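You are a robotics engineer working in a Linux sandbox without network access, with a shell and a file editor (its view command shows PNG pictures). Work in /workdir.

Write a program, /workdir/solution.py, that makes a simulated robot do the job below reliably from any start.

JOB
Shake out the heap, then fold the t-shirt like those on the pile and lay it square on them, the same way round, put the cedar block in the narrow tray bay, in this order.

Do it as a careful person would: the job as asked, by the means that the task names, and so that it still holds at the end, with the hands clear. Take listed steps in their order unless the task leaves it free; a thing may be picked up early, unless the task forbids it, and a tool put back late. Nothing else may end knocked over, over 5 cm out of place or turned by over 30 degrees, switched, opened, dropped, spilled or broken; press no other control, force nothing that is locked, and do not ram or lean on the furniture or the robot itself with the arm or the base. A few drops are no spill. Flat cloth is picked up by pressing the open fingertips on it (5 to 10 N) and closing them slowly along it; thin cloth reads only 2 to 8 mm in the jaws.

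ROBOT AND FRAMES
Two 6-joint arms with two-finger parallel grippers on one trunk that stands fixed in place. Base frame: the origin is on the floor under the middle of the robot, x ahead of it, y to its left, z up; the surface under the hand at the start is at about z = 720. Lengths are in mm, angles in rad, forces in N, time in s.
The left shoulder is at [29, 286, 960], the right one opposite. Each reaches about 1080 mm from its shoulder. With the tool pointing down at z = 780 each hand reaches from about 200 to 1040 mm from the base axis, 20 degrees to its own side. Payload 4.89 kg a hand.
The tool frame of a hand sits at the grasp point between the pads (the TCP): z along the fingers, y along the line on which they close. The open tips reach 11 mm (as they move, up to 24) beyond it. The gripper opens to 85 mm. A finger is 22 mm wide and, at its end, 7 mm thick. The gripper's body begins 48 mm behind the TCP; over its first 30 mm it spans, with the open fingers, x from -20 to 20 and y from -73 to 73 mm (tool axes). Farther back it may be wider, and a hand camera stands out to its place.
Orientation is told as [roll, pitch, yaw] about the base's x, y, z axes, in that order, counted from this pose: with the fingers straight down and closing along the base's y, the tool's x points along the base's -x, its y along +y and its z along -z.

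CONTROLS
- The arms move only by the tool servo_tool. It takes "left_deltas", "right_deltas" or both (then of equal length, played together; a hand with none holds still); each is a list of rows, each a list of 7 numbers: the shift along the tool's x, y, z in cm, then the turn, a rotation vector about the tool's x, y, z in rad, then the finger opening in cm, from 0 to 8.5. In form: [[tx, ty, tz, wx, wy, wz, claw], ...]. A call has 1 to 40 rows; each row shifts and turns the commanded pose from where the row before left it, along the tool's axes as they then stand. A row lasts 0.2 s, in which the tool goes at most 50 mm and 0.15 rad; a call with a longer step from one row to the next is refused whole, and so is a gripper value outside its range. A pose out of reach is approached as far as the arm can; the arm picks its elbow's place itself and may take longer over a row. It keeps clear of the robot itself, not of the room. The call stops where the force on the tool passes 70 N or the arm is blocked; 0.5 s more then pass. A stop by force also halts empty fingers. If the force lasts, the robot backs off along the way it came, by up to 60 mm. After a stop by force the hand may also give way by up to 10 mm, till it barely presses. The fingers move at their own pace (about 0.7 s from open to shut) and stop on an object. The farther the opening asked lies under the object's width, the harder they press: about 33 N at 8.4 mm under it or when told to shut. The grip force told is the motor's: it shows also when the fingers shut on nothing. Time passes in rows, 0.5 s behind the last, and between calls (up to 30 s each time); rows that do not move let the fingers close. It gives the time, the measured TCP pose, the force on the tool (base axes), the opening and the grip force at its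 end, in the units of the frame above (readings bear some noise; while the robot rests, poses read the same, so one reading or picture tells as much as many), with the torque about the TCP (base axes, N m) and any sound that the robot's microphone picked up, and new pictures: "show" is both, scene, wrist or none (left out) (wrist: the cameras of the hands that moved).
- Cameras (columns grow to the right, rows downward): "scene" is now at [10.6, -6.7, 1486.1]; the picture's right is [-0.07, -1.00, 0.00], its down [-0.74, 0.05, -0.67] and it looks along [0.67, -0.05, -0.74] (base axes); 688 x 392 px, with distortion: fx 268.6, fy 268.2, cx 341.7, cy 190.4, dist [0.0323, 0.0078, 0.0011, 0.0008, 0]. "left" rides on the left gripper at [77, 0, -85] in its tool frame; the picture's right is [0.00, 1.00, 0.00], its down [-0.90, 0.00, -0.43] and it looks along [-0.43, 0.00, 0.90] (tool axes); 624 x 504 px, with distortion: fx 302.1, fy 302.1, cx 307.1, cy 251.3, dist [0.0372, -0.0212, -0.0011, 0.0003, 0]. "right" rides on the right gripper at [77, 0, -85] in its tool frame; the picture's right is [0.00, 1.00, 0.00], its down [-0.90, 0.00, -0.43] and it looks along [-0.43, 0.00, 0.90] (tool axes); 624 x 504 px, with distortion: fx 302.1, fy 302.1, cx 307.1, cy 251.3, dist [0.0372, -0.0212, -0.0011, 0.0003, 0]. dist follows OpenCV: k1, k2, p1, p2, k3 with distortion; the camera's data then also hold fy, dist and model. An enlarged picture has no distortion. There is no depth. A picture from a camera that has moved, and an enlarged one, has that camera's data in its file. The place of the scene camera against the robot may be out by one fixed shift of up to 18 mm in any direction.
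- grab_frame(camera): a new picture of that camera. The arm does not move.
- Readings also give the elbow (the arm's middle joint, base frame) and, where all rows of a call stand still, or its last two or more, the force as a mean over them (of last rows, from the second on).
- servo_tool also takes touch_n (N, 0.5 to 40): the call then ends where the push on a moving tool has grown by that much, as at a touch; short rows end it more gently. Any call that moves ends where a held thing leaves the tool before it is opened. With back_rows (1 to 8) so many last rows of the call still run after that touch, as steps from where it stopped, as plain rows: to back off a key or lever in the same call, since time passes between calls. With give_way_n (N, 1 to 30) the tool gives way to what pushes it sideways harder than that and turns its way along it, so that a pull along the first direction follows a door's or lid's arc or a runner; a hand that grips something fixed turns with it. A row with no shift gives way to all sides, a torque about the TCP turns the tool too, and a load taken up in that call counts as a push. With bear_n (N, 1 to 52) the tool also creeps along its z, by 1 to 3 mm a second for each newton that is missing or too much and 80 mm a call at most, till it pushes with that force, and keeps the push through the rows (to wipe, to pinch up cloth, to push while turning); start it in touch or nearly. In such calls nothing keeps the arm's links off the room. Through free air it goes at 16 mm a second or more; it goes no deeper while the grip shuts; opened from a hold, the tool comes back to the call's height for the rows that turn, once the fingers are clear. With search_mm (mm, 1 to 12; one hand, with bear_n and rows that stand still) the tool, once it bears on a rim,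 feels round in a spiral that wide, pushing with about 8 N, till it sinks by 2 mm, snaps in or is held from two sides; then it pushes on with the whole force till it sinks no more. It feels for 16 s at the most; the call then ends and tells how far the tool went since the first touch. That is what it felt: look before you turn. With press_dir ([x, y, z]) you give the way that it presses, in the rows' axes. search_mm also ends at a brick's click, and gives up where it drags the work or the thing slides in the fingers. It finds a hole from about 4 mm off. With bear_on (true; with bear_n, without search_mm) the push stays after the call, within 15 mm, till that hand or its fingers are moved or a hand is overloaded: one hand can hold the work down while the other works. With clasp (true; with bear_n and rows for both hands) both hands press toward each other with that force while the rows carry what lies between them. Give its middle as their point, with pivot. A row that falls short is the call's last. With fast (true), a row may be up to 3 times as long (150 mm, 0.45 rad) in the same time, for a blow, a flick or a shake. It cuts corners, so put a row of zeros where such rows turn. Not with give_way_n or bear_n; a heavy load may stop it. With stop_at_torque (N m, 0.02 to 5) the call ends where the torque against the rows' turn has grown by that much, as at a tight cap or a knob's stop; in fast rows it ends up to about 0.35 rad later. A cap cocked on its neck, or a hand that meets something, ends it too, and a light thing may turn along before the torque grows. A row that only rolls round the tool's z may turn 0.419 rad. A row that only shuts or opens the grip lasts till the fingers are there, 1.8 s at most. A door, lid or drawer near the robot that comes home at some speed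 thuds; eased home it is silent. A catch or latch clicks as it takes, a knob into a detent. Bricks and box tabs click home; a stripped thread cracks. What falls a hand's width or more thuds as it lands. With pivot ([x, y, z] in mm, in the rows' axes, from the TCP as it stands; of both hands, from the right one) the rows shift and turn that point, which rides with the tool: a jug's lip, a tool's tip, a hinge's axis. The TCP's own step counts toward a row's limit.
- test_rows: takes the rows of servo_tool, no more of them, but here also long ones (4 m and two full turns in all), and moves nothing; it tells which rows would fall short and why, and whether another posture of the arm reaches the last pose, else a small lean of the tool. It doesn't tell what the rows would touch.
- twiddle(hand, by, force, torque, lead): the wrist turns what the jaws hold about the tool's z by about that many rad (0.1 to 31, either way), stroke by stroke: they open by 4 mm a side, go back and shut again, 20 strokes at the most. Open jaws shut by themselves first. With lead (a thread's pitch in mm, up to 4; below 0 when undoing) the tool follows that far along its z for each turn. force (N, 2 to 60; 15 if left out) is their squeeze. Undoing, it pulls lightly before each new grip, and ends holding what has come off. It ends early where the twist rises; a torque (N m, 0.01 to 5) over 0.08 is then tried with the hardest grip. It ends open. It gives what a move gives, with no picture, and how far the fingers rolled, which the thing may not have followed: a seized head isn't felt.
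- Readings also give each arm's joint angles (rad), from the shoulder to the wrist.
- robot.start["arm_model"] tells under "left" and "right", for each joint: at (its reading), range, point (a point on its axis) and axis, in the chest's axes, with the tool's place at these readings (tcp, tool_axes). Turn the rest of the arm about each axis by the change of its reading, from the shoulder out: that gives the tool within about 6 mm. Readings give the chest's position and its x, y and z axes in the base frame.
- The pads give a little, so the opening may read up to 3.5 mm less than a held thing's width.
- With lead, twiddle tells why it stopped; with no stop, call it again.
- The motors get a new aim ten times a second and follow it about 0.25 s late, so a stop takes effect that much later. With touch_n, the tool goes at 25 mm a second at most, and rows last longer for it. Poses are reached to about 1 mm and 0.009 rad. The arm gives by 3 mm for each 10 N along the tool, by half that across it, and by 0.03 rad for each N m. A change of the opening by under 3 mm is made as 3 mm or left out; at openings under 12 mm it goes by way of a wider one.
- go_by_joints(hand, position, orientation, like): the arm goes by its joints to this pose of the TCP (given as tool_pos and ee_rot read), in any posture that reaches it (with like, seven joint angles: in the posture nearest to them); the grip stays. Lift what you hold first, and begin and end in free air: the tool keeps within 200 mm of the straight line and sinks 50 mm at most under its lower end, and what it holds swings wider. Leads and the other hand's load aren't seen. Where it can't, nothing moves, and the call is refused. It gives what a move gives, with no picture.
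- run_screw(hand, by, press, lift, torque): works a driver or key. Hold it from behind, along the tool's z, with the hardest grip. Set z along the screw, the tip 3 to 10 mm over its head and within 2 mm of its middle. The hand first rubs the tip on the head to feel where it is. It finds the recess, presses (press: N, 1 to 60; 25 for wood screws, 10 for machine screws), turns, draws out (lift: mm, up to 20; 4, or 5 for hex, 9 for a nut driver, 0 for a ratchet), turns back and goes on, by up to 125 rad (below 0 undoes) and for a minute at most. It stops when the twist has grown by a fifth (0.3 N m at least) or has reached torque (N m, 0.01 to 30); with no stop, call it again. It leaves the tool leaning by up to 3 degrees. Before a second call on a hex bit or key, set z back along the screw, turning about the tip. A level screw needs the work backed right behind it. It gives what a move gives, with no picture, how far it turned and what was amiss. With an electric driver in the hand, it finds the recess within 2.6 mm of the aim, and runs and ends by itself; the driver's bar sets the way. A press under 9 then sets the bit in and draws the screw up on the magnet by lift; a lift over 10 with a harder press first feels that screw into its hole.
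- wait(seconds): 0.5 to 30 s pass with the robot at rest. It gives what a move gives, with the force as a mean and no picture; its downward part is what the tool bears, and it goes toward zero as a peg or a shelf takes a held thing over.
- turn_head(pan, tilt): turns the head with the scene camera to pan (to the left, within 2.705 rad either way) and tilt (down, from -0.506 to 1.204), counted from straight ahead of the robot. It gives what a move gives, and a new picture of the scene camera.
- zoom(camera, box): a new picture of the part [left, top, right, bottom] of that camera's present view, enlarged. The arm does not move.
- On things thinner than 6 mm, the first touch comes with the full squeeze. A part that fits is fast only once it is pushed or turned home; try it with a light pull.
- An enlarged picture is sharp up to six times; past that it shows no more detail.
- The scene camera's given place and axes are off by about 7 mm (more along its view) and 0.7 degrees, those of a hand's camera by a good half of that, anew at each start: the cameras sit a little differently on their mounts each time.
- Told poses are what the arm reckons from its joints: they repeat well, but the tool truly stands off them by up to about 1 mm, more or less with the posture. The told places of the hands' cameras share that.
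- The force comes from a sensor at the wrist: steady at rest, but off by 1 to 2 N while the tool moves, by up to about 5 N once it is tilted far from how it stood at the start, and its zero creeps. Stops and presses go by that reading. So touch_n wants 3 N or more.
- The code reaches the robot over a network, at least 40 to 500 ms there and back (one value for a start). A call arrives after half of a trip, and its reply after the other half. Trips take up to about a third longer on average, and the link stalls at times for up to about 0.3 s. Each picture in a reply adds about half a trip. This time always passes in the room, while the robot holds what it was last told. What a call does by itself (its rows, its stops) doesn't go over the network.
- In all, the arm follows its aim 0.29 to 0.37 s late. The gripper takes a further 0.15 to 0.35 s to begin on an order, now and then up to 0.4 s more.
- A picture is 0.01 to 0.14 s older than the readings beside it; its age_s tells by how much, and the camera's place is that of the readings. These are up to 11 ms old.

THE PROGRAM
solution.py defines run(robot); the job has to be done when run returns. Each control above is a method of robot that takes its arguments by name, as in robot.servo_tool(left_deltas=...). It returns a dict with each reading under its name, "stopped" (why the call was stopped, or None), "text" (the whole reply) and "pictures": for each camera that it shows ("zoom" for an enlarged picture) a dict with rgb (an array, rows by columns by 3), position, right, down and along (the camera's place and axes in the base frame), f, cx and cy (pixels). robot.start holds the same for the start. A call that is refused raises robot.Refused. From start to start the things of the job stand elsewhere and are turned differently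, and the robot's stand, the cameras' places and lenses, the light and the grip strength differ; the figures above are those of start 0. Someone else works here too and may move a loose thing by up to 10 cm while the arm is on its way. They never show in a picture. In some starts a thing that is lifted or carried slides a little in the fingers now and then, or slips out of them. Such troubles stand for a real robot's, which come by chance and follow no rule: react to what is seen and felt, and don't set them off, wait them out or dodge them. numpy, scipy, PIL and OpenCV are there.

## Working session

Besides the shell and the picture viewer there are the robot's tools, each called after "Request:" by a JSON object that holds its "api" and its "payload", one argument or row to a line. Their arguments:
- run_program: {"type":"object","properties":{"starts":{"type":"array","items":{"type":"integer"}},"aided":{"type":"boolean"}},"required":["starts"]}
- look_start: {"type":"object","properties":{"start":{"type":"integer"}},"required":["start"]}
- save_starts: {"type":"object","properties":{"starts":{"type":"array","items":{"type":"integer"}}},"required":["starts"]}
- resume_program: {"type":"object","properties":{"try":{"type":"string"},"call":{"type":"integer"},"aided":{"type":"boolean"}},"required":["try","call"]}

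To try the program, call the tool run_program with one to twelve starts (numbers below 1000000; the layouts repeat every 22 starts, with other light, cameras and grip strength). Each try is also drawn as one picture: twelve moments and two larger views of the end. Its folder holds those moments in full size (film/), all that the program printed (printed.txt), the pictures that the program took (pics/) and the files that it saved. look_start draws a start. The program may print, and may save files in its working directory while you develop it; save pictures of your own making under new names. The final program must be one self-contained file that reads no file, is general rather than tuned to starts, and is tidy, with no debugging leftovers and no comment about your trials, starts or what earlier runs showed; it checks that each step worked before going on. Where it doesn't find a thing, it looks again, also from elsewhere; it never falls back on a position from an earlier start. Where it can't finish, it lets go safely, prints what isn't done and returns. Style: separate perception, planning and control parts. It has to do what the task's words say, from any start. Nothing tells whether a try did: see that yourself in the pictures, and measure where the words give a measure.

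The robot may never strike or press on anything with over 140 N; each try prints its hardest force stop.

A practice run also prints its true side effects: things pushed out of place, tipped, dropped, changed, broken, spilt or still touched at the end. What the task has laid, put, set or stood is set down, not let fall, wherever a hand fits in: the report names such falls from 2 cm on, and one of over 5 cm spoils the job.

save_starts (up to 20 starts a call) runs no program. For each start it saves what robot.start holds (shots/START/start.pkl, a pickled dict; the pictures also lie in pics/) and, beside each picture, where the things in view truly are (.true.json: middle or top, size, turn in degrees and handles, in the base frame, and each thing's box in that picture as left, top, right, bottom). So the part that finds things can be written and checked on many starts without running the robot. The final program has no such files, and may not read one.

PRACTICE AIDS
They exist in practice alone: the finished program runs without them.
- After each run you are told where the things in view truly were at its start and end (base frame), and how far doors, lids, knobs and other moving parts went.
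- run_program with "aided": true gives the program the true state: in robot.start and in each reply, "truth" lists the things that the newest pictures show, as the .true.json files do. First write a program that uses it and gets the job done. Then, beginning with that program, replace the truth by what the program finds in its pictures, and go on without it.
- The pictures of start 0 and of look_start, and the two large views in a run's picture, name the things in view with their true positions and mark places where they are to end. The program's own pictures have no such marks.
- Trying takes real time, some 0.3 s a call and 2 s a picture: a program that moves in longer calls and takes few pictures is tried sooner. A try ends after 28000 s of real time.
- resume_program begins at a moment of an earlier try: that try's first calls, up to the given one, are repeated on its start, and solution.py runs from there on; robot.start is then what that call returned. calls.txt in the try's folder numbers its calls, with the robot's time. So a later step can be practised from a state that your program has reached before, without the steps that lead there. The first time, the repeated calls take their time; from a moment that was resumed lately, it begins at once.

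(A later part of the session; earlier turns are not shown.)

```bash
cd /workdir; cat src/d_ctrl.py; cat dev/debug.py
```

```text
# ---------------------------------------------------------------- control

class Arms:
    """Moves the hands through poses and feels what they hold."""
    ROW_SHIFT, ROW_TURN = 45.0, 0.145

    def __init__(self, robot):
        self.robot, self.reading = robot, robot.start
        self.holding, self.mat = set(), None
        self.pose = {hand: Pose(np.zeros(3), opening=min(robot.start[hand + "_opening"], 85.0)) for hand in HANDS}
        self.follow(robot.start)

    def follow(self, reading, stopped=True):
        """Takes over the measured poses; a hand that bears on something is sprung back, and keeps its aim instead."""
        self.reading = reading
        for hand, pose in self.pose.items():
            axes = Rotation.from_euler("xyz", reading[hand + "_ee_rot"]).as_matrix() @ FINGERS_DOWN
            point = np.array(reading[hand + "_tool_pos"], float)
            if stopped or self.force(hand)[2] < 3 or point[2] - pose.point[2] < 0.8:
                self.pose[hand] = Pose.from_axes(point, axes, pose.opening, bearing(hand, point))

    def force(self, hand):
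        return np.array(self.reading[hand + "_ft_force"], float)

    def gap(self, hand):
        return self.reading[hand + "_opening"]

    def is_empty(self, hand):
        return self.gap(hand) < 0.5

    def rows(self, hand, poses):
        rows, last = [], self.pose[hand]
        for pose in poses:
            turn = Rotation.from_matrix(last.axes.T @ pose.axes).as_rotvec()
            rows.append([float(x) for x in (*(last.axes.T @ (pose.point - last.point) / 10), *turn, pose.opening / 10)])
            last = pose
        return rows

    def steps(self, legs, shift):
        """The legs cut into steps that each fit into a row."""
        hands = [hand for hand in HANDS if any(hand in leg for leg in legs)]
        aim = {hand: self.pose[hand] for hand in hands}
        steps = {hand: [aim[hand]] for hand in hands}
        for leg in legs:
            goal = {**aim, **leg}
            count = max(1, *(int(np.ceil(norm(goal[h].point - aim[h].point) / shift)) for h in hands))
            for hand, poses in self.cut(aim, goal, {h: steps[h][-1] for h in hands}, count).items():
                steps[hand] += poses
            aim = goal
        return {hand: poses[1:] for hand, poses in steps.items()}

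    def cut(self, aim, goal, last, count):
        """Equal steps from aim to goal, leaned where reach or the shelf asks for it, and halved where that turns too fast."""
        def turn(a, b):
            return Rotation.from_matrix(a.axes.T @ b.axes).magnitude()

        count = max(count, *(int(np.ceil((abs(goal[h].yaw - aim[h].yaw) + 0.8 * norm(goal[h].lean - aim[h].lean)) / 0.135))
                             for h in aim))
        steps = {hand: [] for hand in aim}
        for share in np.arange(1, count + 1) / count:
            now = {hand: self.within_reach(hand, aim[hand].toward(goal[hand], share)) for hand in aim}
            parts = max(1, *(int(np.ceil(turn(last[h], now[h]) / (0.93 * self.ROW_TURN))) for h in aim))
            for hand in aim:
                steps[hand] += [last[hand].toward(now[hand], k / parts) for k in range(1, parts + 1)]
            last = now
        return steps

    def within_reach(self, hand, pose):
        return leaned_to_reach(hand, ducked(hand, pose, self.mat), limit=FULL_STRETCH - 3)

    def move(self, *legs, shift=ROW_SHIFT, **options):
        """Goes through the legs, each a pose for one or both hands. Returns why it stopped early, if it did."""
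        steps = self.steps(legs, shift)
        for first in range(0, len(next(iter(steps.values()))), 40):
            part = {hand: poses[first:first + 40] for hand, poses in steps.items()}
            reading = self.robot.servo_tool(**{h + "_deltas": self.rows(h, poses) for h, poses in part.items()}, **options)
            self.pose.update({hand: poses[-1] for hand, poses in part.items()})
            short = any(norm(reading[hand + "_tool_pos"] - self.pose[hand].point) > 18 for hand in part)
            stopped = reading["stopped"] or (short and "a hand fell short of its pose")
            self.follow(reading, stopped)
            if stopped:
                return stopped
        return None

    def go(self, *legs, **options):
        """A move that has to go through, with all that is held still in the fingers."""
        stopped = self.move(*legs, **options)
        if any(self.is_empty(hand) for hand in self.holding):
            raise Trouble("what was held slipped out of the fingers")
        if stopped:
            raise Trouble(stopped)

    def travel(self, goals):
        """Takes empty hands to their goals, over the things on the table and round each other."""
        free = [hand for hand in HANDS if hand not in self.holding]
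        up = {hand: self.pose[hand].raised(TABLE_Z + 110 - self.pose[hand].point[2]) for hand in free
              if self.pose[hand].point[2] < TABLE_Z + 100}
        self.go(*([up] if up else []), *free_route({**self.pose, **up}, goals, free))

    def grip(self, hands, opening):
        self.move({hand: self.pose[hand].but(opening=opening) for hand in hands})

    def press(self, poses, force):
        """Sets fingertips down at these poses and corrects their height till each bears about that force."""
        self.travel({hand: pose.raised(70) for hand, pose in poses.items()})
        unloaded = {hand: self.force(hand)[2] for hand in poses}
        self.go({hand: pose.raised(16) for hand, pose in poses.items()},
                *({hand: pose.raised(height) for hand, pose in poses.items()} for height in (8, 3, 0)))
        for _ in range(5):
            loads = {hand: self.force(hand)[2] - unloaded[hand] for hand in poses}
            if all(0.55 * force < load < 1.9 * force for load in loads.values()):
                break
            self.go({hand: self.pose[hand].raised(0.4 * (load - force) - (1.0 if load < 1 else 0)) for hand, load in loads.items()})

    def pinch(self, poses, least=0.9, deeper=None):
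        """Pinches at least that thickness of cloth, trying deeper in where a hand gets less. Returns whether all hands did."""
        for _ in range(1 if deeper is None else 3):
            self.press(poses, 7.0)
            self.grip(poses, 0.0)
            self.holding |= {hand for hand in poses if self.gap(hand) >= least}
            missed = {hand: pose for hand, pose in poses.items() if hand not in self.holding}
            if not missed:
                return True
            self.move({hand: self.pose[hand].but(opening=pose.opening) for hand, pose in missed.items()})
            poses = {hand: pose.but(point=pose.point + at_height(deeper, 0)) for hand, pose in missed.items() if deeper is not None}
        return False

    def let_go(self, hands, opening=26.0):
        """Opens the fingers and draws them back along themselves, then up."""
        self.holding -= set(hands)
        self.grip(hands, opening)
        back = {hand: self.pose[hand].but(point=self.pose[hand].point - 35 * self.pose[hand].axes[:, 2]) for hand in hands}
        self.move(back, {hand: pose.raised(45 if pose.point[2] < 1000 else 0) for hand, pose in back.items()})

    def shake(self, way, strokes=2):
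        """Shakes what hangs from the hands to and fro."""
        here = {hand: self.pose[hand] for hand in self.holding}
        away = {hand: pose.but(point=pose.point + way) for hand, pose in here.items()}
        self.go(*[away, away, here, here] * strokes, shift=140.0, fast=True)

    def pull_taut(self, most):
        """Draws the hands apart till the cloth between them is taut. Returns their distance."""
        left, right = self.pose["left"].point, self.pose["right"].point
        way, extra = unit(left - right), max(most - norm(left - right), 10) / 2
        stopped = self.move({h: self.pose[h].but(point=self.pose[h].point + SIDE[h] * way * extra) for h in HANDS},
                            shift=12.0, touch_n=3.5)
        ease = 4.0 if stopped else 0.0
        self.go({hand: self.pose[hand].but(point=self.pose[hand].point - SIDE[hand] * way * ease) for hand in HANDS})
        return norm(self.pose["left"].point - self.pose["right"].point)


class Eyes:
    """Takes pictures, moving the hands' cameras to where they see a place."""

    def __init__(self, robot, arms):
        self.robot, self.arms = robot, arms
        self.errors = {hand: np.zeros(6) for hand in HANDS}

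    def scene(self):
        return self.robot.grab_frame(camera="scene")["pictures"]["scene"]

    def turn_head(self, pan, tilt=0.8):
        return self.robot.turn_head(pan=float(pan), tilt=tilt)["pictures"]["scene"]

    def close_up(self, picture, point, radius):
        """An enlarged picture of the scene camera round a point."""
        column, row = project(picture, point)
        half = picture["f"] * radius / norm(point - picture["position"])
        height, width = picture["rgb"].shape[:2]
        box = np.clip([column - 1.7 * half, row - half, column + 1.7 * half, row + half], 0, [width, height] * 2)
        return self.robot.zoom(camera="scene", box=[int(x) for x in box])["pictures"]["zoom"]

    def from_hand(self, hand):
        return remounted(dict(self.robot.grab_frame(camera=hand)["pictures"][hand], hand=hand), self.errors[hand])

    def from_poses(self, poses):
        if not poses or any(pose is None for pose in poses.values()):
            raise Trouble("no camera can be brought over the place")
        self.arms.travel(poses)
        return [self.from_hand(hand) for hand in poses]

    def over(self, centre):
        """Pictures of a place from both its sides; one hand takes both where the other cannot get there."""
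        poses = survey_poses(centre)
        short = [hand for hand in HANDS if distance_from(hand, poses[hand].xy) > 930]
        if not short:
            return self.from_poses(poses)
        hand = OTHER[short[0]]
        return [picture for pose in poses.values() for picture in self.from_poses({hand: pose})]



# ======== debug layer (not part of the final program)
import pickle as _pk, time as _tm, traceback as _tb
_S={'n':0,'t0':_tm.time(),'truth':None}
def note(*a):
    with open('log.txt','a') as f: f.write(' '.join(str(x) for x in a)+'\n')
class _Spy:
    def __init__(s,r): s._r=r; s.start=r.start; s.Refused=r.Refused; _S['calls']=0; _S['time']=r.start['time']; s.keep(r.start)
    def keep(s,o):
        for t in o.get('truth') or []: _S.setdefault('T',{})[t['name']]=t
    def __getattr__(s,k):
        f=getattr(s._r,k)
        def g(**kw):
            o=f(**kw); _S['calls']+=1; _S['time']=o.get('time',_S['time']); s.keep(o)
            if k=='servo_tool':
                with open('moves.txt','a') as m: m.write('%d t%.1f n%d %s %s\n'%(_S['calls'],o['time'],len(kw.get('left_deltas') or kw.get('right_deltas')),' '.join('%s%s F%s o%.1f g%.0f'%(h[0].upper(),np.round(o[h+'_tool_pos']).astype(int).tolist(),o[h+'_ft_force'],o[h+'_opening'],o[h+'_finger_force']) for h in HANDS if h+'_deltas' in kw),(o['stopped'] or '')[:90]+' '.join(l for l in o['text'].split('\n') if 'reach' in l or 'short' in l or 'sound' in l or 'heard' in l)[:200]))
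            return o
        return g
def _wrap(cls,name,after=None,quiet=False):
    if not hasattr(cls,name): return
    f=getattr(cls,name)
    def g(self,*a,**k):
        if not quiet: note('> %s c%d t%.0f r%.0f'%(name,_S['calls'],_S['time'],_tm.time()-_S['t0']))
        r=f(self,*a,**k)
        if after: after(self,r,*a,**k)
        return r
    setattr(cls,name,g)
_fc=find_cloth
def find_cloth(view,table,tray,*a,**k):
    c=_fc(view,table,tray,*a,**k); _S['n']+=1
    t=_S.get('T',{}).get('pink t-shirt')
    rec=dict(pics=[{k:(v if k!='rgb' else cv2.imencode('.jpg',v[:,:,::-1],[1,97])[1]) for k,v in p.items()} for p in view.pictures],centre=view.corner+len(view.grid)*view.cell/2,reach=len(view.grid)*view.cell/2,table=table.__dict__,tray=tray.__dict__,truth=t,call=_S['calls'],released=_S.get('rel'))
    _pk.dump(rec,open('look%02d.pkl'%_S['n'],'wb'))
    note('  look%d c%d area %s'%(_S['n'],_S['calls'],c and round(c.area/1000)),'cut' if c and c.cut_off else '',t and 'open %.2f top %.0f'%(t['lies_open'],t['top_z']-720))
    return c
def _place(s,r,*a):
    T=_S.get('T',{})
    note('  cal',{h:(e*[1,1,1,500,500,500]).round(1).tolist() for h,e in s.eyes.errors.items()},'mat',s.mat.origin.round(),round(s.mat.length),round(s.mat.width),'work',s.work.origin.round(),round(s.work.angle,2))
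    note('  pile',s.pile.origin.round(),round(np.degrees(s.pile.angle)),round(s.pile.length),round(s.pile.width),'bay',s.tray.world((-143,0)).round(),T.get('narrow tray bay',{}).get('top'),T.get('folded pink t-shirt',{}).get('centre'),'block',s.block and s.block.origin.round(),T.get('cedar block',{}).get('centre'))
    _pk.dump(dict(err=s.eyes.errors,**{k:(v.__dict__ if isinstance(v,Frame) else v) for k,v in s.__dict__.items() if k not in('arms','eyes')}),open('place.pkl','wb'))
_wrap(Workplace,'__init__',_place)
for _n in('take_heap','take_tip','take_tail','take_pair','put_down','trail','lay_away','lay_by_hem','lay_toward_robot','change_hands'): _wrap(Spreader,_n)
_wrap(Spreader,'hang',lambda s,r,*a,**k:note('  span',round(r)),True)
_wrap(Spreader,'release',lambda s,r:_S.update(rel=s.released),True)
_wrap(ShirtFit,'flat',lambda s,r:note('  flat %.3f'%r.misfit,r.frame.origin.round(),round(np.degrees(r.frame.angle)),'print',s.cloth.shows_print()),True)
_wrap(ShirtFit,'creased',lambda s,r,h:r and note('  creased %.3f'%r.misfit,r.crease.origin.round(),round(np.degrees(r.crease.angle))),True)
_wrap(Arms,'pinch',lambda s,r,p,*a,**k:note('  pinch',{h[0]:(s.gap(h),p[h].xy.round().tolist(),round(norm(p[h].lean),2)) for h in p}),True)
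for _n in('slide','fold_side','fold_across','tuck_in'): _wrap(Folder,_n)
for _n in('stack','take_off','lay','slide_tray','return_tray'): _wrap(Stacker,_n)
for _n in('take','pass_on','carry_to_bay','set_down'): _wrap(BlockMover,_n)
def _bx(b): return b and '%s a%.0f %.0fx%.0f'%(b.origin.round(),np.degrees(b.angle),b.length,b.width)
def _tr(name):
    t=_S.get('T',{}).get(name); return t and {k:v for k,v in t.items() if k not in('name','box')}
_wrap(BlockMover,'find',lambda s,r:note('  block',_bx(r),_tr('cedar block')),True)
_wrap(TrayTrip,'plan',lambda s,r:note('  trip',[_bx(b) for b in r[0]],round(r[1],2)),True)
_ck=Folder.checked
def _checked(cloth,angle,length,name):
    b=measure_folded(cloth,angle); note('  ',name,_bx(b),'fill%.2f'%(cloth.area/b.length/b.width),'out%.0f'%b.distance(cloth.outline).max()); return _ck(cloth,angle,length,name)
Folder.checked=staticmethod(_checked)
_ms=measure_stack
def measure_stack(*a):
    r=_ms(*a); note('STACK over %.0f print %s top %s'%(r[0],r[1].round(),(_tr('pink t-shirt') or {}).get('top_z'))); return r
_mf=measure_flat
def measure_flat(*a):
    r=_mf(*a); note('  flaw %.0f'%r[1]); return r
def _keep(view,name,**k):
    _pk.dump(dict(pics=[{k:(v if k!='rgb' else cv2.imencode('.jpg',v[:,:,::-1],[1,97])[1]) for k,v in p.items()} for p in view.pictures],centre=view.corner+len(view.grid)*view.cell/2,reach=len(view.grid)*view.cell/2,truth=dict(_S.get('T',{})),call=_S['calls'],**k),open(name,'wb'))
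def _trayseen(s,r):
    _S['k']=_S.get('k',0)+1; _keep(r,'top%02d.pkl'%_S['k'],pile=s.pile.__dict__,tray=s.tray.__dict__,table=s.table.__dict__)
    note('  top%d tray'%_S['k'],_bx(s.tray),'pile',_bx(s.pile),'shirt',_tr('pink t-shirt'))
_wrap(Workplace,'look_at_tray',_trayseen,True)
_wrap(Workplace,'look_at_pile',lambda s,r:note('  tray',_bx(s.tray),'pile',_bx(s.pile),(_tr('folded pink t-shirt') or {}).get('centre')),True)
_hp=hangs_print_toward
def hangs_print_toward(*a):
    r=_hp(*a); note('  print toward',r); return r
_run=run
def run(robot):
    try:
        if '_variant' in globals(): _variant(robot)
        globals().get('_experiment',_run)(_Spy(robot))
    except Exception: note(_tb.format_exc())
    note('end c%d t%.0f r%.0f'%(_S['calls'],_S['time'],_tm.time()-_S['t0']))
```

```bash
cd /workdir; sed -n 1,330p src/e_job.py
```

```text
# ---------------------------------------------------------------- the job

def note(text):
    print(text)


class Workplace:
    """Where things are: the table, the tray with its pile, the block, and the place chosen for the shirt."""

    def __init__(self, arms, eyes):
        self.arms, self.eyes = arms, eyes
        self.mat, self.heap, rough_pile = self.glance()
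        arms.mat = self.mat
        self.calibrate()
        self.table = table_of(self.mat)
        self.pile = Box(rough_pile, 0.0)
        self.look_at_pile()
        self.work = choose_work_frame(self.mat, self.tray, self.block)
        self.ahead = -heading(self.work.angle)
        self.across = left_of(self.ahead)
        self.middle = self.work.world((230, 0))
        eyes.turn_head(angle_of(self.middle))

    def glance(self):
        """Finds mat, heap and pile roughly with the scene camera, clearing its view and turning it if need be."""
        picture = self.arms.robot.start["pictures"]["scene"]
        for pan in (0.0, -0.6, 0.6, None):
            view = TopView([picture], (600, 0), 1100, 4.0)
            mat = find_mat(view)
            places = mat and find_heap_and_pile(view, mat)
            if places:
                return mat.facing(angle_of(places[1] - mat.origin) + np.pi / 2), *places
            if pan is None:
                raise Trouble("the mat, the heap and the pile were not all found")
            self.arms.travel({hand: REST[hand].but(point=REST[hand].point + (-100, 60 * SIDE[hand], 0)) for hand in HANDS})
            picture = self.eyes.turn_head(pan)

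    def calibrate(self):
        pictures = [p for poses in calibration_poses(self.mat.origin) if poses for p in self.eyes.from_poses(poses)]
        seen = find_mat(TopView(pictures[:2], self.mat.origin, 340))
        self.eyes.errors, self.mat = calibrate_on_mat(pictures, seen.facing(self.mat.angle) if seen else self.mat)
        self.block = None
        self.notice_block([remounted(picture, self.eyes.errors[picture["hand"]]) for picture in pictures])

    def notice_block(self, pictures):
        """Keeps the block's place up to date from pictures that happen to show it."""
        blocks = (find_block(TopView([picture], self.mat.origin, 560), table_of(self.mat)) for picture in pictures)
        self.block = next(filter(None, blocks), self.block)

    def pile_views(self):
        """Views of the pile from straight above, then from higher up and from both sides."""
        near = self.pile.origin
        for height, aside in ((440, 0), (520, 60), (520, -60)):
            pose = look_pose("right", near + aside * left_of(unit(near - SHOULDER["right"][:2])), height)
            yield TopView(self.eyes.from_poses({"right": pose}), near, 340, 1.0)

    def look_at_pile(self):
        for view in self.pile_views():
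            pile = find_pile(view, self.pile.origin)
            tray = pile and find_tray(view, pile)
            if tray:
                self.pile, self.tray = pile, tray
                return
        raise Trouble("the pile on its tray was not found")

    def look_at_tray(self):
        """Finds the tray again, whatever lies on its pile. Returns the view that showed it."""
        for view in self.pile_views():
            top = find_pile(view, self.pile.origin)
            tray = find_tray(view, self.pile) or (top and find_tray(view, top))
            if tray:
                self.move_tray(tray)
                return view
        raise Trouble("the tray was not found")

    def move_tray(self, tray):
        self.pile, self.tray = self.pile.carried(self.tray, tray), tray

    def look_at_cloth(self, near):
        """The shirt on the table, seen whole."""
        cloth = None
        for _ in range(3):
            pictures = self.eyes.over(near)
            self.notice_block(pictures)
            cloth = find_cloth(TopView(pictures, near, 560), self.table, self.tray)
            if cloth and not cloth.cut_off:
                break
            near = cloth.centre if cloth else self.middle + 0.5 * (self.middle - near)
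        if cloth is None:
            raise Trouble("the shirt is not on the table")
        return cloth

    def can_pinch(self, xy):
        """Whether fingertips at this spot stand on the table, clear of the tray and the block."""
        return self.table.distance(xy) < -8 and all(box.distance(xy) > 30 for box in (self.tray, self.block) if box)


class Spreader:
    """Shakes the heap out till the shirt lies flat, print down, hem toward the robot.

    Hung from any point, its lowest end is a corner; laid out from two corners, it shows its sleeves; laid out from
    the sleeves, it shows its hem; and laid out from the hem, it lies flat.
    """
    ROUNDS = 16

    def __init__(self, arms, eyes, place):
        self.arms, self.eyes, self.place = arms, eyes, place
        self.released, self.laid_by, self.hem_lays = None, None, 0

    def spread(self, near):
        self.released, self.laid_by, self.hem_lays = None, None, 0
        for _ in range(self.ROUNDS):
            cloth = self.place.look_at_cloth(near)
            fit = ShirtFit(cloth)
            flat = fit.flat()
            if self.is_ready(cloth, flat):
                return cloth, measure_flat(cloth, flat.frame)[0]
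            creased = fit.creased(self.released) if self.released and self.laid_by != "hem" else None
            near, released, last = self.place.middle, self.released or [], self.laid_by
            self.released = self.laid_by = None
            try:
                self.improve(cloth, creased if creased and creased.misfit < flat.misfit - 0.1 else flat, released, last)
            except Trouble as trouble:
                note(f"spreading goes on after: {trouble}")
                self.put_down()
        raise Trouble("the shirt could not be spread flat")

    def is_ready(self, cloth, flat):
        if flat.misfit > 0.3 or abs(wrap(flat.frame.angle - self.place.work.angle)) > 0.35 or cloth.shows_print():
            return False
        return measure_flat(cloth, flat.frame)[1] < min(18 + 4 * self.hem_lays, 34)

    def improve(self, cloth, lie, released, last):
        """Takes the sleeves or the hem's corners if they lie in the open, or else finds corners by letting the shirt hang."""
        if lie.misfit < (0.25 if lie.crease else 0.7 if last == "hem" else 0.45):
            hem_first = last == "sleeves" or (not lie.crease and cloth.shows_print())
            for part in ("hem", "sleeves") if hem_first else ("sleeves", "hem"):
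                tips = [lie.open_corner(cloth, CORNERS[part] * (1, side), released) for side in (1, -1)]
                if all(tips) and self.take_pair(tips, by_hem=part == "hem"):
                    self.lay_by_hem() if part == "hem" else self.lay_away()
                    self.laid_by = part
                    return
        if cloth.area < 38000:
            holder = self.take_heap(cloth)
            self.trail(holder, 270, 850)
            holder = self.take_tail(holder, keep=False)
        else:
            holder = self.take_tip(cloth, released)
        self.trail(holder, 340, 895)
        self.take_tail(holder, keep=True)
        self.lay_away()

    def put_down(self):
        """Lays whatever is still held over the middle of the work place and lets go."""
        arms, place = self.arms, self.place
        for hand in [hand for hand in HANDS if hand not in arms.holding or arms.is_empty(hand)]:
            arms.let_go([hand])
        if len(arms.holding) == 2 and min(arms.pose[hand].point[2] for hand in HANDS) > 850:
            arms.let_go([max(HANDS, key=lambda hand: distance_from(hand, place.middle))])
        if len(arms.holding) == 1 and arms.pose[min(arms.holding)].point[2] > 800:
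            hand = min(arms.holding)
            arms.travel({OTHER[hand]: REST[OTHER[hand]]})
            arms.move({hand: Pose(at_height(place.middle - 150 * SIDE[hand] * place.across, 1230), arms.pose[hand].yaw)},
                      {hand: Pose(at_height(place.middle + 170 * SIDE[hand] * place.across, 780), arms.pose[hand].yaw)})
        if arms.holding:
            arms.let_go(list(arms.holding))

    def take_heap(self, cloth):
        """Grabs the top of the heap, lower each time that the fingers shut on nothing."""
        arms = self.arms
        hand = min(HANDS, key=lambda h: distance_from(h, cloth.centre) - 60 * (h == "right"))
        deepest = cloth.view.grid[cloth.gaps < 0.8 * cloth.gaps.min()].mean(axis=0)
        low = pinch_pose(hand, deepest, left_of(heading(bearing(hand, deepest))), opening=40.0)
        if low is None:
            raise Trouble("the heap is out of reach")
        for height in (62, 35, 12):
            arms.travel({hand: low.raised(150), OTHER[hand]: REST[OTHER[hand]]})
            arms.go({hand: low.raised(height)})
            arms.grip([hand], 0.0)
            if not arms.is_empty(hand):
                arms.holding.add(hand)
                return hand
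            arms.grip([hand], 40.0)
        raise Trouble("the fingers found no hold on the heap")

    def corner_pinch(self, hand, tip):
        xy = tip[0] + 17 * tip[1]
        return pinch_pose(hand, xy, left_of(tip[1])) if self.place.can_pinch(xy) else None

    def take_tip(self, cloth, released):
        """Pinches the corner that sticks out most, rather not one that was just let go."""
        choices = [(tip[2] + effort({hand: pose}) / 8000 - norm(tip[0] - cloth.centre) / 2000
                    + 0.3 * any(norm(tip[0] - xy) < 90 for xy in released), hand, pose)
                   for tip in cloth.tips() for hand in HANDS for pose in [self.corner_pinch(hand, tip)] if pose]
        if not choices:
            return self.take_heap(cloth)
        _, hand, pose = min(choices, key=lambda choice: choice[0])
        self.arms.travel({OTHER[hand]: REST[OTHER[hand]], hand: pose.raised(70)})
        if not self.arms.pinch({hand: pose}):
            raise Trouble("a corner was missed")
        return hand

    def trail(self, hand, aside, z):
        """Lets the shirt hang from one hand, shakes it, and lays it out sideways with its lowest end in the open."""
        arms, place = self.arms, self.place
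        way, line, now = SIDE[hand] * place.across, place.work.world((270, 0)), arms.pose[hand]
        yaw = now.yaw - wrap(now.yaw - bearing(hand, line), np.pi) * 0.5
        high = Pose(at_height(line - 160 * way, 1275), yaw)
        arms.go({hand: now.but(point=at_height(now.xy + 0.25 * (high.xy - now.xy), 1030)), OTHER[hand]: REST[OTHER[hand]]},
                {hand: high})
        arms.shake(at_height(70 * way, -20))
        arms.go({hand: Pose(at_height(line + aside * way, z), yaw, -0.35 * way)})

    def take_tail(self, holder, keep):
        """The free hand pinches the far end of what the holder has laid out."""
        arms, place, hand = self.arms, self.place, OTHER[holder]
        way = SIDE[holder] * place.across
        near = place.work.world((270, 0)) - 40 * way
        for _ in range(3):
            pose = look_pose(hand, near, 470, usable_yaw(hand, near, angle_of(way), angle_of(way)))
            cloth = find_cloth(TopView(self.eyes.from_poses({hand: pose}), near, 420), place.table, place.tray)
            tips = sorted(cloth.tips() if cloth else [], key=lambda tip: 150 * tip[2] - norm(tip[0] - arms.pose[holder].xy))
            poses = [pose for pose in (self.corner_pinch(hand, tip) for tip in tips[:2])
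                     if pose and clearance({**arms.pose, hand: pose}) > 0]
            if not poses:
                now = arms.pose[holder]
                arms.go({holder: now.but(point=at_height(now.xy + 50 * way, max(now.point[2] - 50, 810)), lean=-0.6 * way)})
            elif arms.pinch({hand: poses[0]}):
                if not keep:
                    arms.go({hand: arms.pose[hand].raised(120)})
                    arms.let_go([holder], 60.0)
                return hand
        raise Trouble("the end of the shirt could not be pinched")

    def take_pair(self, tips, by_hem):
        """Pinches two corners, each with the hand that suits it. Returns False where no hands can."""
        choices = []
        for left, right in (tips, tips[::-1]):
            chord, poses = unit(left[0] - right[0]), {}
            for hand, tip in zip(HANDS, (left, right)):
                poses[hand] = self.corner_pinch(hand, tip)
                if by_hem and poses[hand]:
                    poses[hand] = pinch_pose(hand, tip[0] + 18 * tip[1], left_of(chord), angle_of(chord) - np.pi * (hand == "left"))
            choices.append((effort(poses) + 400 * (1 - chord @ self.place.across), poses))
        price, poses = min(choices, key=lambda choice: choice[0])
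        if np.isinf(price):
            return False
        if not self.arms.pinch(poses):
            raise Trouble("a corner was missed")
        return True

    def abreast(self, u, z, span, lean=0.0):
        """Both hands side by side over the work place."""
        place = self.place
        return chord_poses(self.arms.pose, place.work.world((u, 0)), z, place.across, span, lean * place.ahead)

    def hang(self, u, z, widest, lean=0.0):
        """Lifts the shirt with both hands, pulls it taut and shakes it. Returns the hands' distance."""
        arms = self.arms
        span = min(norm(arms.pose["left"].xy - arms.pose["right"].xy), widest - 30)
        up = {hand: arms.pose[hand].but(point=at_height(arms.pose[hand].xy, 900)) for hand in HANDS}
        arms.go(up, self.abreast(u, z, span, lean))
        span = arms.pull_taut(widest)
        arms.shake(at_height(-45 * self.place.ahead, -25))
        return span

    def release(self):
        self.released = [self.arms.pose[hand].xy + 15 * self.arms.pose[hand].axes[:2, 2] for hand in HANDS]
        self.arms.let_go(HANDS)

    def lay_toward_robot(self, span):
        z = TABLE_Z + HEM_U + 15
        for u in range(0, 250, 10):
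            poses = self.abreast(u, z, span, 0.8)
            if all(reaches(hand, leaned_to_reach(hand, pose, most=1.3), EASY_STRETCH + 5) for hand, pose in poses.items()):
                break
        self.arms.go(poses, self.abreast(u + HEM_U, TABLE_Z + 32, span, 0.8))
        self.release()

    def lay_away(self):
        """Lays the shirt out from two corners, which end on the far side."""
        span = self.hang(330, 1165, 570)
        self.arms.go(*(self.abreast(u, z, span) for u, z in ((430, 1095), (430, 1075), (70, TABLE_Z + 36))))
        self.release()

    def lay_by_hem(self):
        """Lays the shirt flat from its hem's corners, first changing hands if it would land print up."""
        arms = self.arms
        for changed in (False, True):
            span = self.hang(200, 1225, 380, 0.6)
            left, right = (arms.pose[hand].point + 20 * arms.pose[hand].axes[:, 2] for hand in HANDS)
            picture = self.eyes.close_up(self.eyes.scene(), (left + right) / 2 - (0, 0, 270), 260)
            if changed or abs(span - 320) > 45 or hangs_print_toward(picture, left, right):
                break
            self.change_hands(span)
        self.lay_toward_robot(span)
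        self.hem_lays += 1

    def change_hands(self, span):
        """Sets the hem down pointing at the robot, and takes each corner with the other hand."""
        place, arms = self.place, self.arms
        middle, line = choose_changing_place(place.work, place.table, place.tray, span), place.ahead
        arms.go(*plan_hand_change(dict(arms.pose), middle, line, span))
        self.release()
        cloth = place.look_at_cloth(middle + 110 * place.across)
        tips = [cloth.tip_near(xy, 70) for xy in self.released[::-1]]
        self.released = None
        if not all(tips):
            raise Trouble("the hem's corners were lost from sight")
        poses = {hand: pinch_pose(hand, tip + 18 * inward, place.across, angle_of(line))
                 for hand, (tip, inward, _) in zip(HANDS, tips)}
        if np.isinf(effort(poses)) or not arms.pinch(poses):
            raise Trouble("the hem's corners could not be taken")


class Folder:
    """Folds the flat shirt into a packet: both sides onto the back, then the hem up to the collar."""

    def __init__(self, arms, place):
        self.arms, self.place = arms, place

    def fold(self, cloth, frame):
        """Returns the packet, directed from its fold to its collar."""
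        outside = self.place.table.distance(frame.world([(HEM_U, BODY_V), (HEM_U, -BODY_V)])).max() + 15
        if outside > 0:
            self.slide(frame, [(115, -120), (115, 120)], -(outside + 15) * heading(frame.angle))
            cloth = self.place.look_at_cloth(frame.world((230, 0)))
            frame = measure_flat(cloth, ShirtFit(cloth).flat().frame)[0]
        for side in (-1, 1):
            self.fold_side(cloth, frame, side)
```

```bash
cd /workdir; sed -n 331,600p src/e_job.py
```

```text
            cloth = self.place.look_at_cloth(frame.world((230, 0)))
            if side < 0:
                frame = ShirtFit(cloth).refined(Lie(frame, Frame(np.array([230.0, side * FOLD_V]), side * np.pi / 2))).frame
        for _ in range(2):
            strip = measure_folded(cloth, frame.angle + np.pi)
            if worst_bulge(cloth, strip)[1] > 13:
                self.tuck_in(cloth, strip)
                cloth = self.place.look_at_cloth(strip.origin)
        strip = self.checked(cloth, frame.angle + np.pi, HEM_U + 8, "strip")
        self.fold_across(cloth, strip)
        return self.checked(self.place.look_at_cloth(strip.origin), strip.angle, PILE_SIZE[0], "packet")

    @staticmethod
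    def checked(cloth, angle, length, name):
        box = measure_folded(cloth, angle)
        if (abs(box.length - length) > 28 or abs(box.width - PILE_SIZE[1]) > 28 or box.distance(cloth.outline).max() > 28
                or cloth.area < 0.85 * box.length * box.width):
            raise Trouble(f"the {name} is out of shape")
        return box

    def tuck_in(self, cloth, strip):
        """Turns what sticks out at a side over onto the strip."""
        spot, over = worst_bulge(cloth, strip)
        out = np.sign(strip.local(spot)[1]) * left_of(heading(strip.angle))
        hand = min(HANDS, key=lambda h: distance_from(h, spot))
        pose = pinch_pose(hand, spot - 6 * out, out, None, 26.0)
        if pose and self.arms.pinch({hand: pose}):
            end = at_height(spot - (over + 40) * out, TABLE_Z + 16)
            self.arms.go(*({hand: at} for at in fold_arc(hand, pose, end, 30.0, 0.3 * out, 6)))
            self.arms.let_go([hand])

    def slide(self, frame, spots, shift):
        """Drags the shirt over the table under lightly pressing fingertips."""
        arms = self.arms
        poses, ends = ({hand: pinch_pose(hand, xy, left_of(heading(bearing(hand, xy))), opening=30.0)
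                        for hand, xy in zip(HANDS, frame.world(spots) + share * shift)} for share in (0, 1))
        if np.isinf(effort(poses) + effort(ends)):
            raise Trouble("the shirt cannot be slid onto the table")
        arms.press(poses, 3.5)
        arms.go({hand: ends[hand].raised(arms.pose[hand].point[2] - poses[hand].point[2] - 1) for hand in HANDS}, shift=15.0)

    def fold_side(self, cloth, frame, side):
        """Turns a sleeve and that side of the body over onto the back."""
        out = side * left_of(heading(frame.angle))
        edges = [cloth.edge_along(frame.world((u, 0)), out) for u in range(80, 171, 5)]
        tip = max(edges, key=lambda xy: xy @ out - 0.25 * abs(frame.local(xy)[0] - 140))
        sleeve = tip + (SIDE_INSET + 6) * unit(cloth.points[np.linalg.norm(cloth.points - tip, axis=1) < 40].mean(axis=0) - tip)
        hem = cloth.edge_along(frame.world((SIDE_HEM_U, 0)), out) - SIDE_INSET * out
        poses, legs = plan_side_fold(frame, side, sleeve, hem)
        if not self.arms.pinch(poses, deeper=-6 * out):
            raise Trouble("a side of the shirt could not be pinched")
        self.arms.go(*legs)
        self.arms.let_go(HANDS)

    def fold_across(self, cloth, strip):
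        """Brings the hem up to the collar, first drawing the strip nearer if the collar is out of reach."""
        arms, up = self.arms, heading(strip.angle)
        poses = {hand: pinch_pose(hand, cloth.edge_along(strip.world((0, 78 * SIDE[hand])), -up) + CROSS_INSET * up, up,
                                  strip.angle - SIDE[hand] * np.pi / 2, CROSS_OPENING) for hand in HANDS}
        if np.isinf(effort(poses)) or not arms.pinch(poses, 2.0, 7 * up):
            raise Trouble("the hem could not be pinched")
        starts = dict(arms.pose)
        for drawn in range(0, 211, 10):
            ends = {hand: at_height(strip.world((strip.length / 2 - CROSS_SHORT - drawn, 78 * SIDE[hand])), TABLE_Z + CROSS_Z)
                    for hand in HANDS}
            if all(distance_from(hand, ends[hand]) < 905 for hand in HANDS):
                break
        if drawn:
            starts = {hand: pose.but(point=pose.point + at_height(-drawn * up, 20)) for hand, pose in starts.items()}
            arms.go({hand: arms.pose[hand].raised(20) for hand in HANDS}, starts, shift=25.0)
        arcs = {hand: fold_arc(hand, starts[hand], ends[hand], CROSS_LIFT * strip.length / 2, -CROSS_LEAN * up, 18) for hand in HANDS}
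        arms.go(*({hand: arcs[hand][k] for hand in HANDS} for k in range(18)))
        arms.let_go(HANDS)


class Stacker:
    """Lays the packet on the pile with both hands. For that the tray is slid near, and afterwards back to its place."""

    def __init__(self, arms, eyes, place):
        self.arms, self.eyes, self.place = arms, eyes, place
        self.way_back = None

    def stack(self, packet):
        place = self.place
        place.look_at_pile()
        stations, twist = TrayTrip(place.mat, place.tray, place.pile, packet, place.block).plan()
        self.way_back = stations[:1], twist
        self.slide_tray(stations, twist)
        self.way_back = stations[::-1], twist
        place.look_at_pile()
        self.lay(packet)
        overhang, print_off = measure_stack(place.look_at_tray(), place.pile)
        return overhang < 25 and np.abs(print_off).max() < 30

    def lay(self, packet):
        arms = self.arms
        if not arms.pinch(packet_pinches(packet), 3.0, 7 * heading(packet.angle)):
            raise Trouble("the folded shirt could not be pinched")
        legs = plan_lay(dict(arms.pose), self.place.pile, packet.length)[1]
        if legs is None:
            raise Trouble("the pile is out of the hands' reach")
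        arms.go(*legs, shift=30.0)
        arms.let_go(HANDS, 30.0)

    def take_off(self):
        """Lifts the shirt off the pile again."""
        arms, pile = self.arms, self.place.pile
        pose = pinch_pose("right", pile.origin, left_of(heading(bearing("right", pile.origin))))
        arms.travel({"left": PARKED["left"]})
        if pose is None or not arms.pinch({"right": pose.raised(PILE_Z - TABLE_Z + 6)}, deeper=np.zeros(2)):
            raise Trouble("the shirt lies badly on the pile and could not be taken off")
        arms.go({"right": arms.pose["right"].but(point=at_height(pile.origin, 1230))})

    def slide_tray(self, stations, twist):
        """Takes the tray, which stands near the first station, by the outer wall of its bay and slides it to the last."""
        arms, tray = self.arms, self.place.tray
        tray = replace(tray, angle=stations[0].angle + wrap(tray.angle - stations[0].angle))
        hold = tray_hold(tray, twist).but(opening=28.0)
        arms.travel({"left": REST["left"], "right": hold.raised(90)})
        arms.go({"right": hold.raised(18)})
        blocked = arms.move({"right": hold}, touch_n=8.0)
        arms.grip(["right"], 0.0)
        if blocked or not 1.2 < arms.gap("right") < 6:
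            arms.let_go(["right"])
            raise Trouble("the tray's wall was missed")
        arms.holding.add("right")
        stations = [tray] + (stations[1:] or stations)
        way = [at for a, b in zip(stations, stations[1:]) for at in between(a, b)]
        try:
            arms.go(*({"right": tray_hold(at, twist)} for at in way))
        finally:
            angle = arms.pose["right"].yaw - twist
            self.place.move_tray(replace(tray, origin=arms.pose["right"].xy - TRAY_HOLD[0] * heading(angle), angle=angle))
            arms.let_go(["right"])

    def return_tray(self):
        """Slides the tray back the way it came, and sees that it stands where it stood."""
        if self.way_back:
            stations, twist = self.way_back
            for _ in range(3):
                self.slide_tray(stations, twist)
                self.place.look_at_tray()
                tray, stations = self.place.tray, stations[-1:]
                if norm(tray.origin - stations[0].origin) < 20 and abs(wrap(tray.angle - stations[0].angle)) < 0.15:
                    self.way_back = None
                    return
            raise Trouble("the tray is not back in its place")


class BlockMover:
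    """Puts the cedar block in the narrow bay, carrying it just over the table."""

    def __init__(self, arms, eyes, place):
        self.arms, self.eyes, self.place = arms, eyes, place

    def put_in_bay(self):
        place = self.place
        for _ in range(7):
            block = self.find()
            if bay_of(place.tray).distance(block.corners()).max() < 7:
                return
            hand = "right" if distance_from("right", block.origin) < UPRIGHT_REACH else "left"
            try:
                self.take(hand, block)
                self.carry_to_bay() if hand == "right" else self.pass_on()
            except Trouble as trouble:
                note(f"the block is tried again after: {trouble}")
                self.set_down(hand)
                place.look_at_tray()
        raise Trouble("the block is not in the narrow bay")

    def find(self):
        """Looks where the block was last, then over the rest of the table."""
        place = self.place
        spots = [place.mat.world(at) for at in ((-110, 220), (-90, -60), (-90, -380), (150, 180), (150, -200))]
        for spot, height in [(place.block.origin, 330)] * bool(place.block) + [(spot, 480) for spot in spots]:
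            hand = "right" if distance_from("right", spot) < max(distance_from("left", spot), 880) else "left"
            pose = look_pose(hand, spot, height)
            if pose:
                self.arms.travel({hand: pose, OTHER[hand]: PARKED[OTHER[hand]]})
                block = find_block(TopView([self.eyes.from_hand(hand)], spot, 400, 1.5), place.table, TABLE_Z + 2)
                if block:
                    place.block = block
                    return block
        raise Trouble("the block was not found")

    def take(self, hand, block):
        """Hovers till a last picture shows the block right under the fingers, then grips its ends."""
        arms, place = self.arms, self.place
        for _ in range(4):
            hold = block_hold(hand, block, place.tray.angle if hand == "right" else None)
            arms.travel({hand: hold.raised(105), OTHER[hand]: PARKED[OTHER[hand]]})
            seen = find_block(TopView([self.eyes.from_hand(hand)], block.origin, 200, 1.0), place.table)
            if seen is None or distance_from(hand, seen.origin) > UPRIGHT_REACH + 8:
                raise Trouble("the block is not where it was")
            moved, block = norm(seen.origin - block.origin), seen
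            place.block = block
            if moved < 12:
                break
        hold = block_hold(hand, block, hold.yaw).raised(4 * (place.tray.distance(block.origin) < 0))
        arms.go({hand: hold.raised(32)})
        if arms.move({hand: hold}, touch_n=6.0):
            raise Trouble("the fingers met something on the way down to the block")
        arms.grip([hand], BLOCK_SIZE[0] - 14)
        if abs(arms.gap(hand) - BLOCK_SIZE[0]) > 8:
            raise Trouble("the fingers did not close on the block's ends")
        arms.holding.add(hand)

    def carry(self, hand, stops):
        """Carries the block through these places and yaws."""
        arms, start = self.arms, self.arms.pose[hand]
        stops = [(start.xy, start.yaw)] + stops
        arms.go(*({hand: start.but(point=at_height(xy, BLOCK_HOLD_Z + BLOCK_LIFT), yaw=yaw)} for xy, yaw in stops), shift=30.0)
        if abs(arms.gap(hand) - BLOCK_SIZE[0]) > 8:
            arms.holding.discard(hand)
            raise Trouble("the block slipped out of the fingers")

    def pass_on(self):
        """The left hand sets the block down where the right one can take it."""
        spot = self.place.mat.world((-110, 60))
        self.carry("left", [(spot, self.arms.pose["left"].yaw)])
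        self.set_down("left")

    def carry_to_bay(self):
        place, arms = self.place, self.arms
        bay, spot = bay_of(place.tray), place_in_bay(place.tray)
        yaw = usable_yaw("right", spot, place.tray.angle, place.tray.angle)
        stops = [bay.world((bay.length / 2 + 70, 0)), spot] if place.tray.distance(arms.pose["right"].xy) > 30 else [spot]
        self.carry("right", [(xy, yaw) for xy in stops])
        self.set_down("right")

    def set_down(self, hand):
        """Lowers the block till it stands, opens the fingers and lifts them clear."""
        arms = self.arms
        if hand in arms.holding:
            arms.move({hand: arms.pose[hand].but(point=at_height(arms.pose[hand].xy, BLOCK_HOLD_Z - 5))}, shift=4.0, touch_n=4.0)
            self.place.block = Box(arms.pose[hand].xy, arms.pose[hand].yaw + np.pi / 2, *BLOCK_SIZE[:2])
        arms.let_go([hand], 85.0)


def put_shirt_on_pile(arms, eyes, place, attempts=3):
    spreader, folder, stacker = Spreader(arms, eyes, place), Folder(arms, place), Stacker(arms, eyes, place)
    for attempt in range(attempts):
        try:
            if stacker.stack(folder.fold(*spreader.spread(place.middle if attempt else place.heap))):
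                stacker.return_tray()
                return
            if attempt < attempts - 1:
                stacker.take_off()
        except Trouble as trouble:
            note(f"this attempt at the shirt ends: {trouble}")
        spreader.put_down()
        stacker.return_tray()
    raise Trouble("the shirt does not lie neatly folded on the pile")


def run(robot):
    arms = Arms(robot)
    eyes = Eyes(robot, arms)
    try:
        place = Workplace(arms, eyes)
        put_shirt_on_pile(arms, eyes, place)
        BlockMover(arms, eyes, place).put_in_bay()
        arms.travel(REST)
    except Trouble as trouble:
        note(f"not done: {trouble}")
```

```bash
cd /workdir; ls runs | tail -20; ls runs/014* | head -60; cat dev/tops.py dev/seq.py dev/brief.py dev/ld.py
```

```text
013_start18
013_start2
013_start20
013_start3
013_start4
013_start5
013_start6
013_start8
014_start0
014_start1
014_start11
014_start13
014_start15
014_start17
014_start19
014_start20
014_start3
014_start5
014_start7
014_start9
runs/014_start0:
calls.txt
film
film.png
log.txt
look01.pkl
look02.pkl
look03.pkl
look04.pkl
look05.pkl
look06.pkl
look07.pkl
look08.pkl
look09.pkl
look10.pkl
moves.txt
pics
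place.pkl
printed.txt
solution.py
top01.pkl
top02.pkl
top03.pkl

runs/014_start1:
calls.txt
film
film.png
log.txt
look01.pkl
look02.pkl
look03.pkl
look04.pkl
look05.pkl
look06.pkl
look07.pkl
look08.pkl
look09.pkl
look10.pkl
look11.pkl
look12.pkl
look13.pkl
moves.txt
pics
place.pkl
printed.txt
solution.py
top01.pkl
top02.pkl
top03.pkl

runs/014_start11:
calls.txt
film
film.png
log.txt
look01.pkl
look02.pkl
look03.pkl
look04.pkl
exec(open('dev/ld.py').read())
ims=[];labs=[]
for a in sys.argv[2:]:
    d,k=a.split(':'); r=look(glob.glob(f'runs/{d.replace("_","_start")}/top{int(k):02d}.pkl')[0]); pile=Box(**r['pile']); T=r['truth']
    g=np.arange(-190,190,1.0); U,V=np.meshgrid(-g,-g,indexing='ij'); W=pile.world(np.dstack([U,V]))
    im=sample(r['pics'][0],np.dstack([W,np.full(U.shape,780.)]))[0][:,:,::-1].copy()
    def px(p): l=pile.local(np.array(p)[...,:2]); return np.round(np.stack([190-l[...,1],190-l[...,0]],-1)).astype(np.int32)
    cv2.polylines(im,[px(replace(pile,length=244,width=215).corners())],True,(0,255,255),1)
    t=T.get('pink t-shirt')
    if t:
        cv2.polylines(im,[px(t['corners'])],True,(0,255,0),1)
        for q in t['own_corners']: cv2.circle(im,tuple(px(q).tolist()),3,(255,0,0),-1)
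        print(a,'centre',pile.local(t['centre'][:2]).round(),'corners',pile.local(np.array(t['corners'])[:,:2]).round().tolist(),{k:v for k,v in t.items() if k not in('centre','corners','own_corners','name','box')})
    ims.append(im); labs.append(a)
mont(ims,'v/l.png',int(sys.argv[1]),1.0,labs)
# usage: seq.py cols radius scale run_start:n,n ...   looks with fits and pinches drawn
exec(open('dev/ld.py').read())
import re
ims=[];labs=[]; R=float(sys.argv[2]); px=float(sys.argv[3])
for a in sys.argv[4:]:
    d,ks=a.split(':'); D=f'runs/{d.replace("_","_start")}'; log=open(D+'/log.txt').read()
    for k in map(int,ks.split(',')):
        r=look(f'{D}/look{k:02d}.pkl'); c=find_cloth(r['view'],r['table'],r['tray'])
        v=TopView(r['pics'],c.centre if c else r['centre'],R,2*R/px); im=ortho(v,k=0 if len(r['pics'])==1 else None)
        def dot(q,col,rad=3,t=1): cv2.circle(im,tuple(((np.array(q[:2])-v.corner)/v.cell).astype(int).tolist()),rad,col,t)
        part=log.split(f'look{k} ')[1].split('  look')[0]
        for x,y in re.findall(r'\[(-?[\d.]+), (-?[\d.]+)\], [\d.]+\)',part.split('pinch')[1].split('\n')[0] if 'pinch' in part else ''): dot((float(x),float(y)),(0,255,0),6)
        t=r['truth']
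        if t and 'own_corners' in t:
            for i,q in enumerate(t['own_corners']): dot(q,(255,0,0) if i<2 else (0,200,255),3,-1)
            dot(t['neck'],(255,255,255),3,-1)
        ims.append(upright(im)); labs.append(f"{d}:{k} a{c and round(c.area/1000)}")
mont(ims,'v/l.png',int(sys.argv[1]),1.0,labs)
import sys,glob,re
for d in sorted(glob.glob(f'runs/{sys.argv[1]}_start*'),key=lambda d:int(re.findall(r'start(\d+)',d)[0])):
    n=re.findall(r'start(\d+)',d)[0]
    if len(sys.argv)>2 and n not in sys.argv[2:]: continue
    out=[]
    for l in open(glob.glob(d+'/**/log.txt',recursive=True)[0]):
        l=l.strip(); w=l.split()
        if not w: continue
        if w[0]=='>': out.append({'take_heap':'HEAP','take_tip':'TIP','take_tail':'TAIL','lay_away':'AWAY','tuck_in':'TUCK','take_off':'OFF','lay_by_hem':'HEM','change_hands':'CHG','fold_side':'SIDE','fold_across':'CROSS','slide_tray':'TRAY','lay':'LAY','put_down':'PUT','slide':'SLIDE','take':'BLK'}.get(w[1],''))
        elif w[0].startswith('look'): out.append(f"[{w[0][4:]}:a{w[3]}]")
        elif w[0]=='flat': out.append('f'+w[1][1:4]+('P' if w[-1]=='True' else ''))
        elif w[0]=='creased': out.append('c'+w[1][1:4])
        elif w[0]=='span': out.append('s'+w[1])
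        elif w[0]=='flaw': out.append('flaw'+w[1])
        elif w[0] in('strip','packet'): out.append(w[0]+' '+' '.join(w[-3:]))
        elif w[0]=='print': out.append('pt'+w[-1][0])
        elif w[0] in('cal','pile','pinch','tray','trip','down','block','variant') or w[0].startswith('top'): pass
        else: out.append('<'+l[:110]+'>')
    print(n+':',' '.join(x for x in out if x))
import sys,pickle,json,time,glob,os
exec(''.join(open(f'/workdir/src/{n}.py').read() for n in('a_base','b_see','c_plan','d_ctrl','e_job')))
sys.path.insert(0,'/workdir/tools'); from mont import mont
def pic(f,hand=None):
    d=json.load(open(f[:-4]+'.json')); d['rgb']=cv2.imread(f)[:,:,::-1].copy()
    for h in HANDS:
        if h in os.path.basename(f): d['hand']=h
    for k in('position','right','down','along'): d[k]=np.array(d[k],float)
    return d
def truth(s):
    return {t['name']:t for c in('scene','left','right') for t in json.load(open(f'/workdir/shots/{s%22}/pics/000_{c}.true.json'))['things']}
def look(f):
    r=pickle.load(open(f,'rb'))
    for p in r['pics']: p['rgb']=cv2.imdecode(p['rgb'],1)[:,:,::-1].copy()
    r['table']=Box(**r['table']); r['tray']=Box(**r['tray'])
    r['view']=TopView(r['pics'],r['centre'],r['reach'])
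    return r
def ortho(view,z=TABLE_Z+3,k=None):
    acc=np.zeros(view.grid.shape[:2]+(3,));n=np.zeros(view.grid.shape[:2])
    for i,p in enumerate(view.pictures):
        if k is not None and i!=k: continue
        c,f=view.layer(p,z); acc+=c*f[...,None]; n+=f
    return (acc/np.maximum(n,1)[...,None]).astype(np.uint8)[:,:,::-1].copy()
def poly(im,view,pts,col,closed=True):
    cv2.polylines(im,[np.round((np.asarray(pts)-view.corner)/view.cell*16).astype(np.int32)],closed,col,1,cv2.LINE_AA,4)
def upright(im): return np.ascontiguousarray(im.transpose(1,0,2)[::-1,::-1])
```

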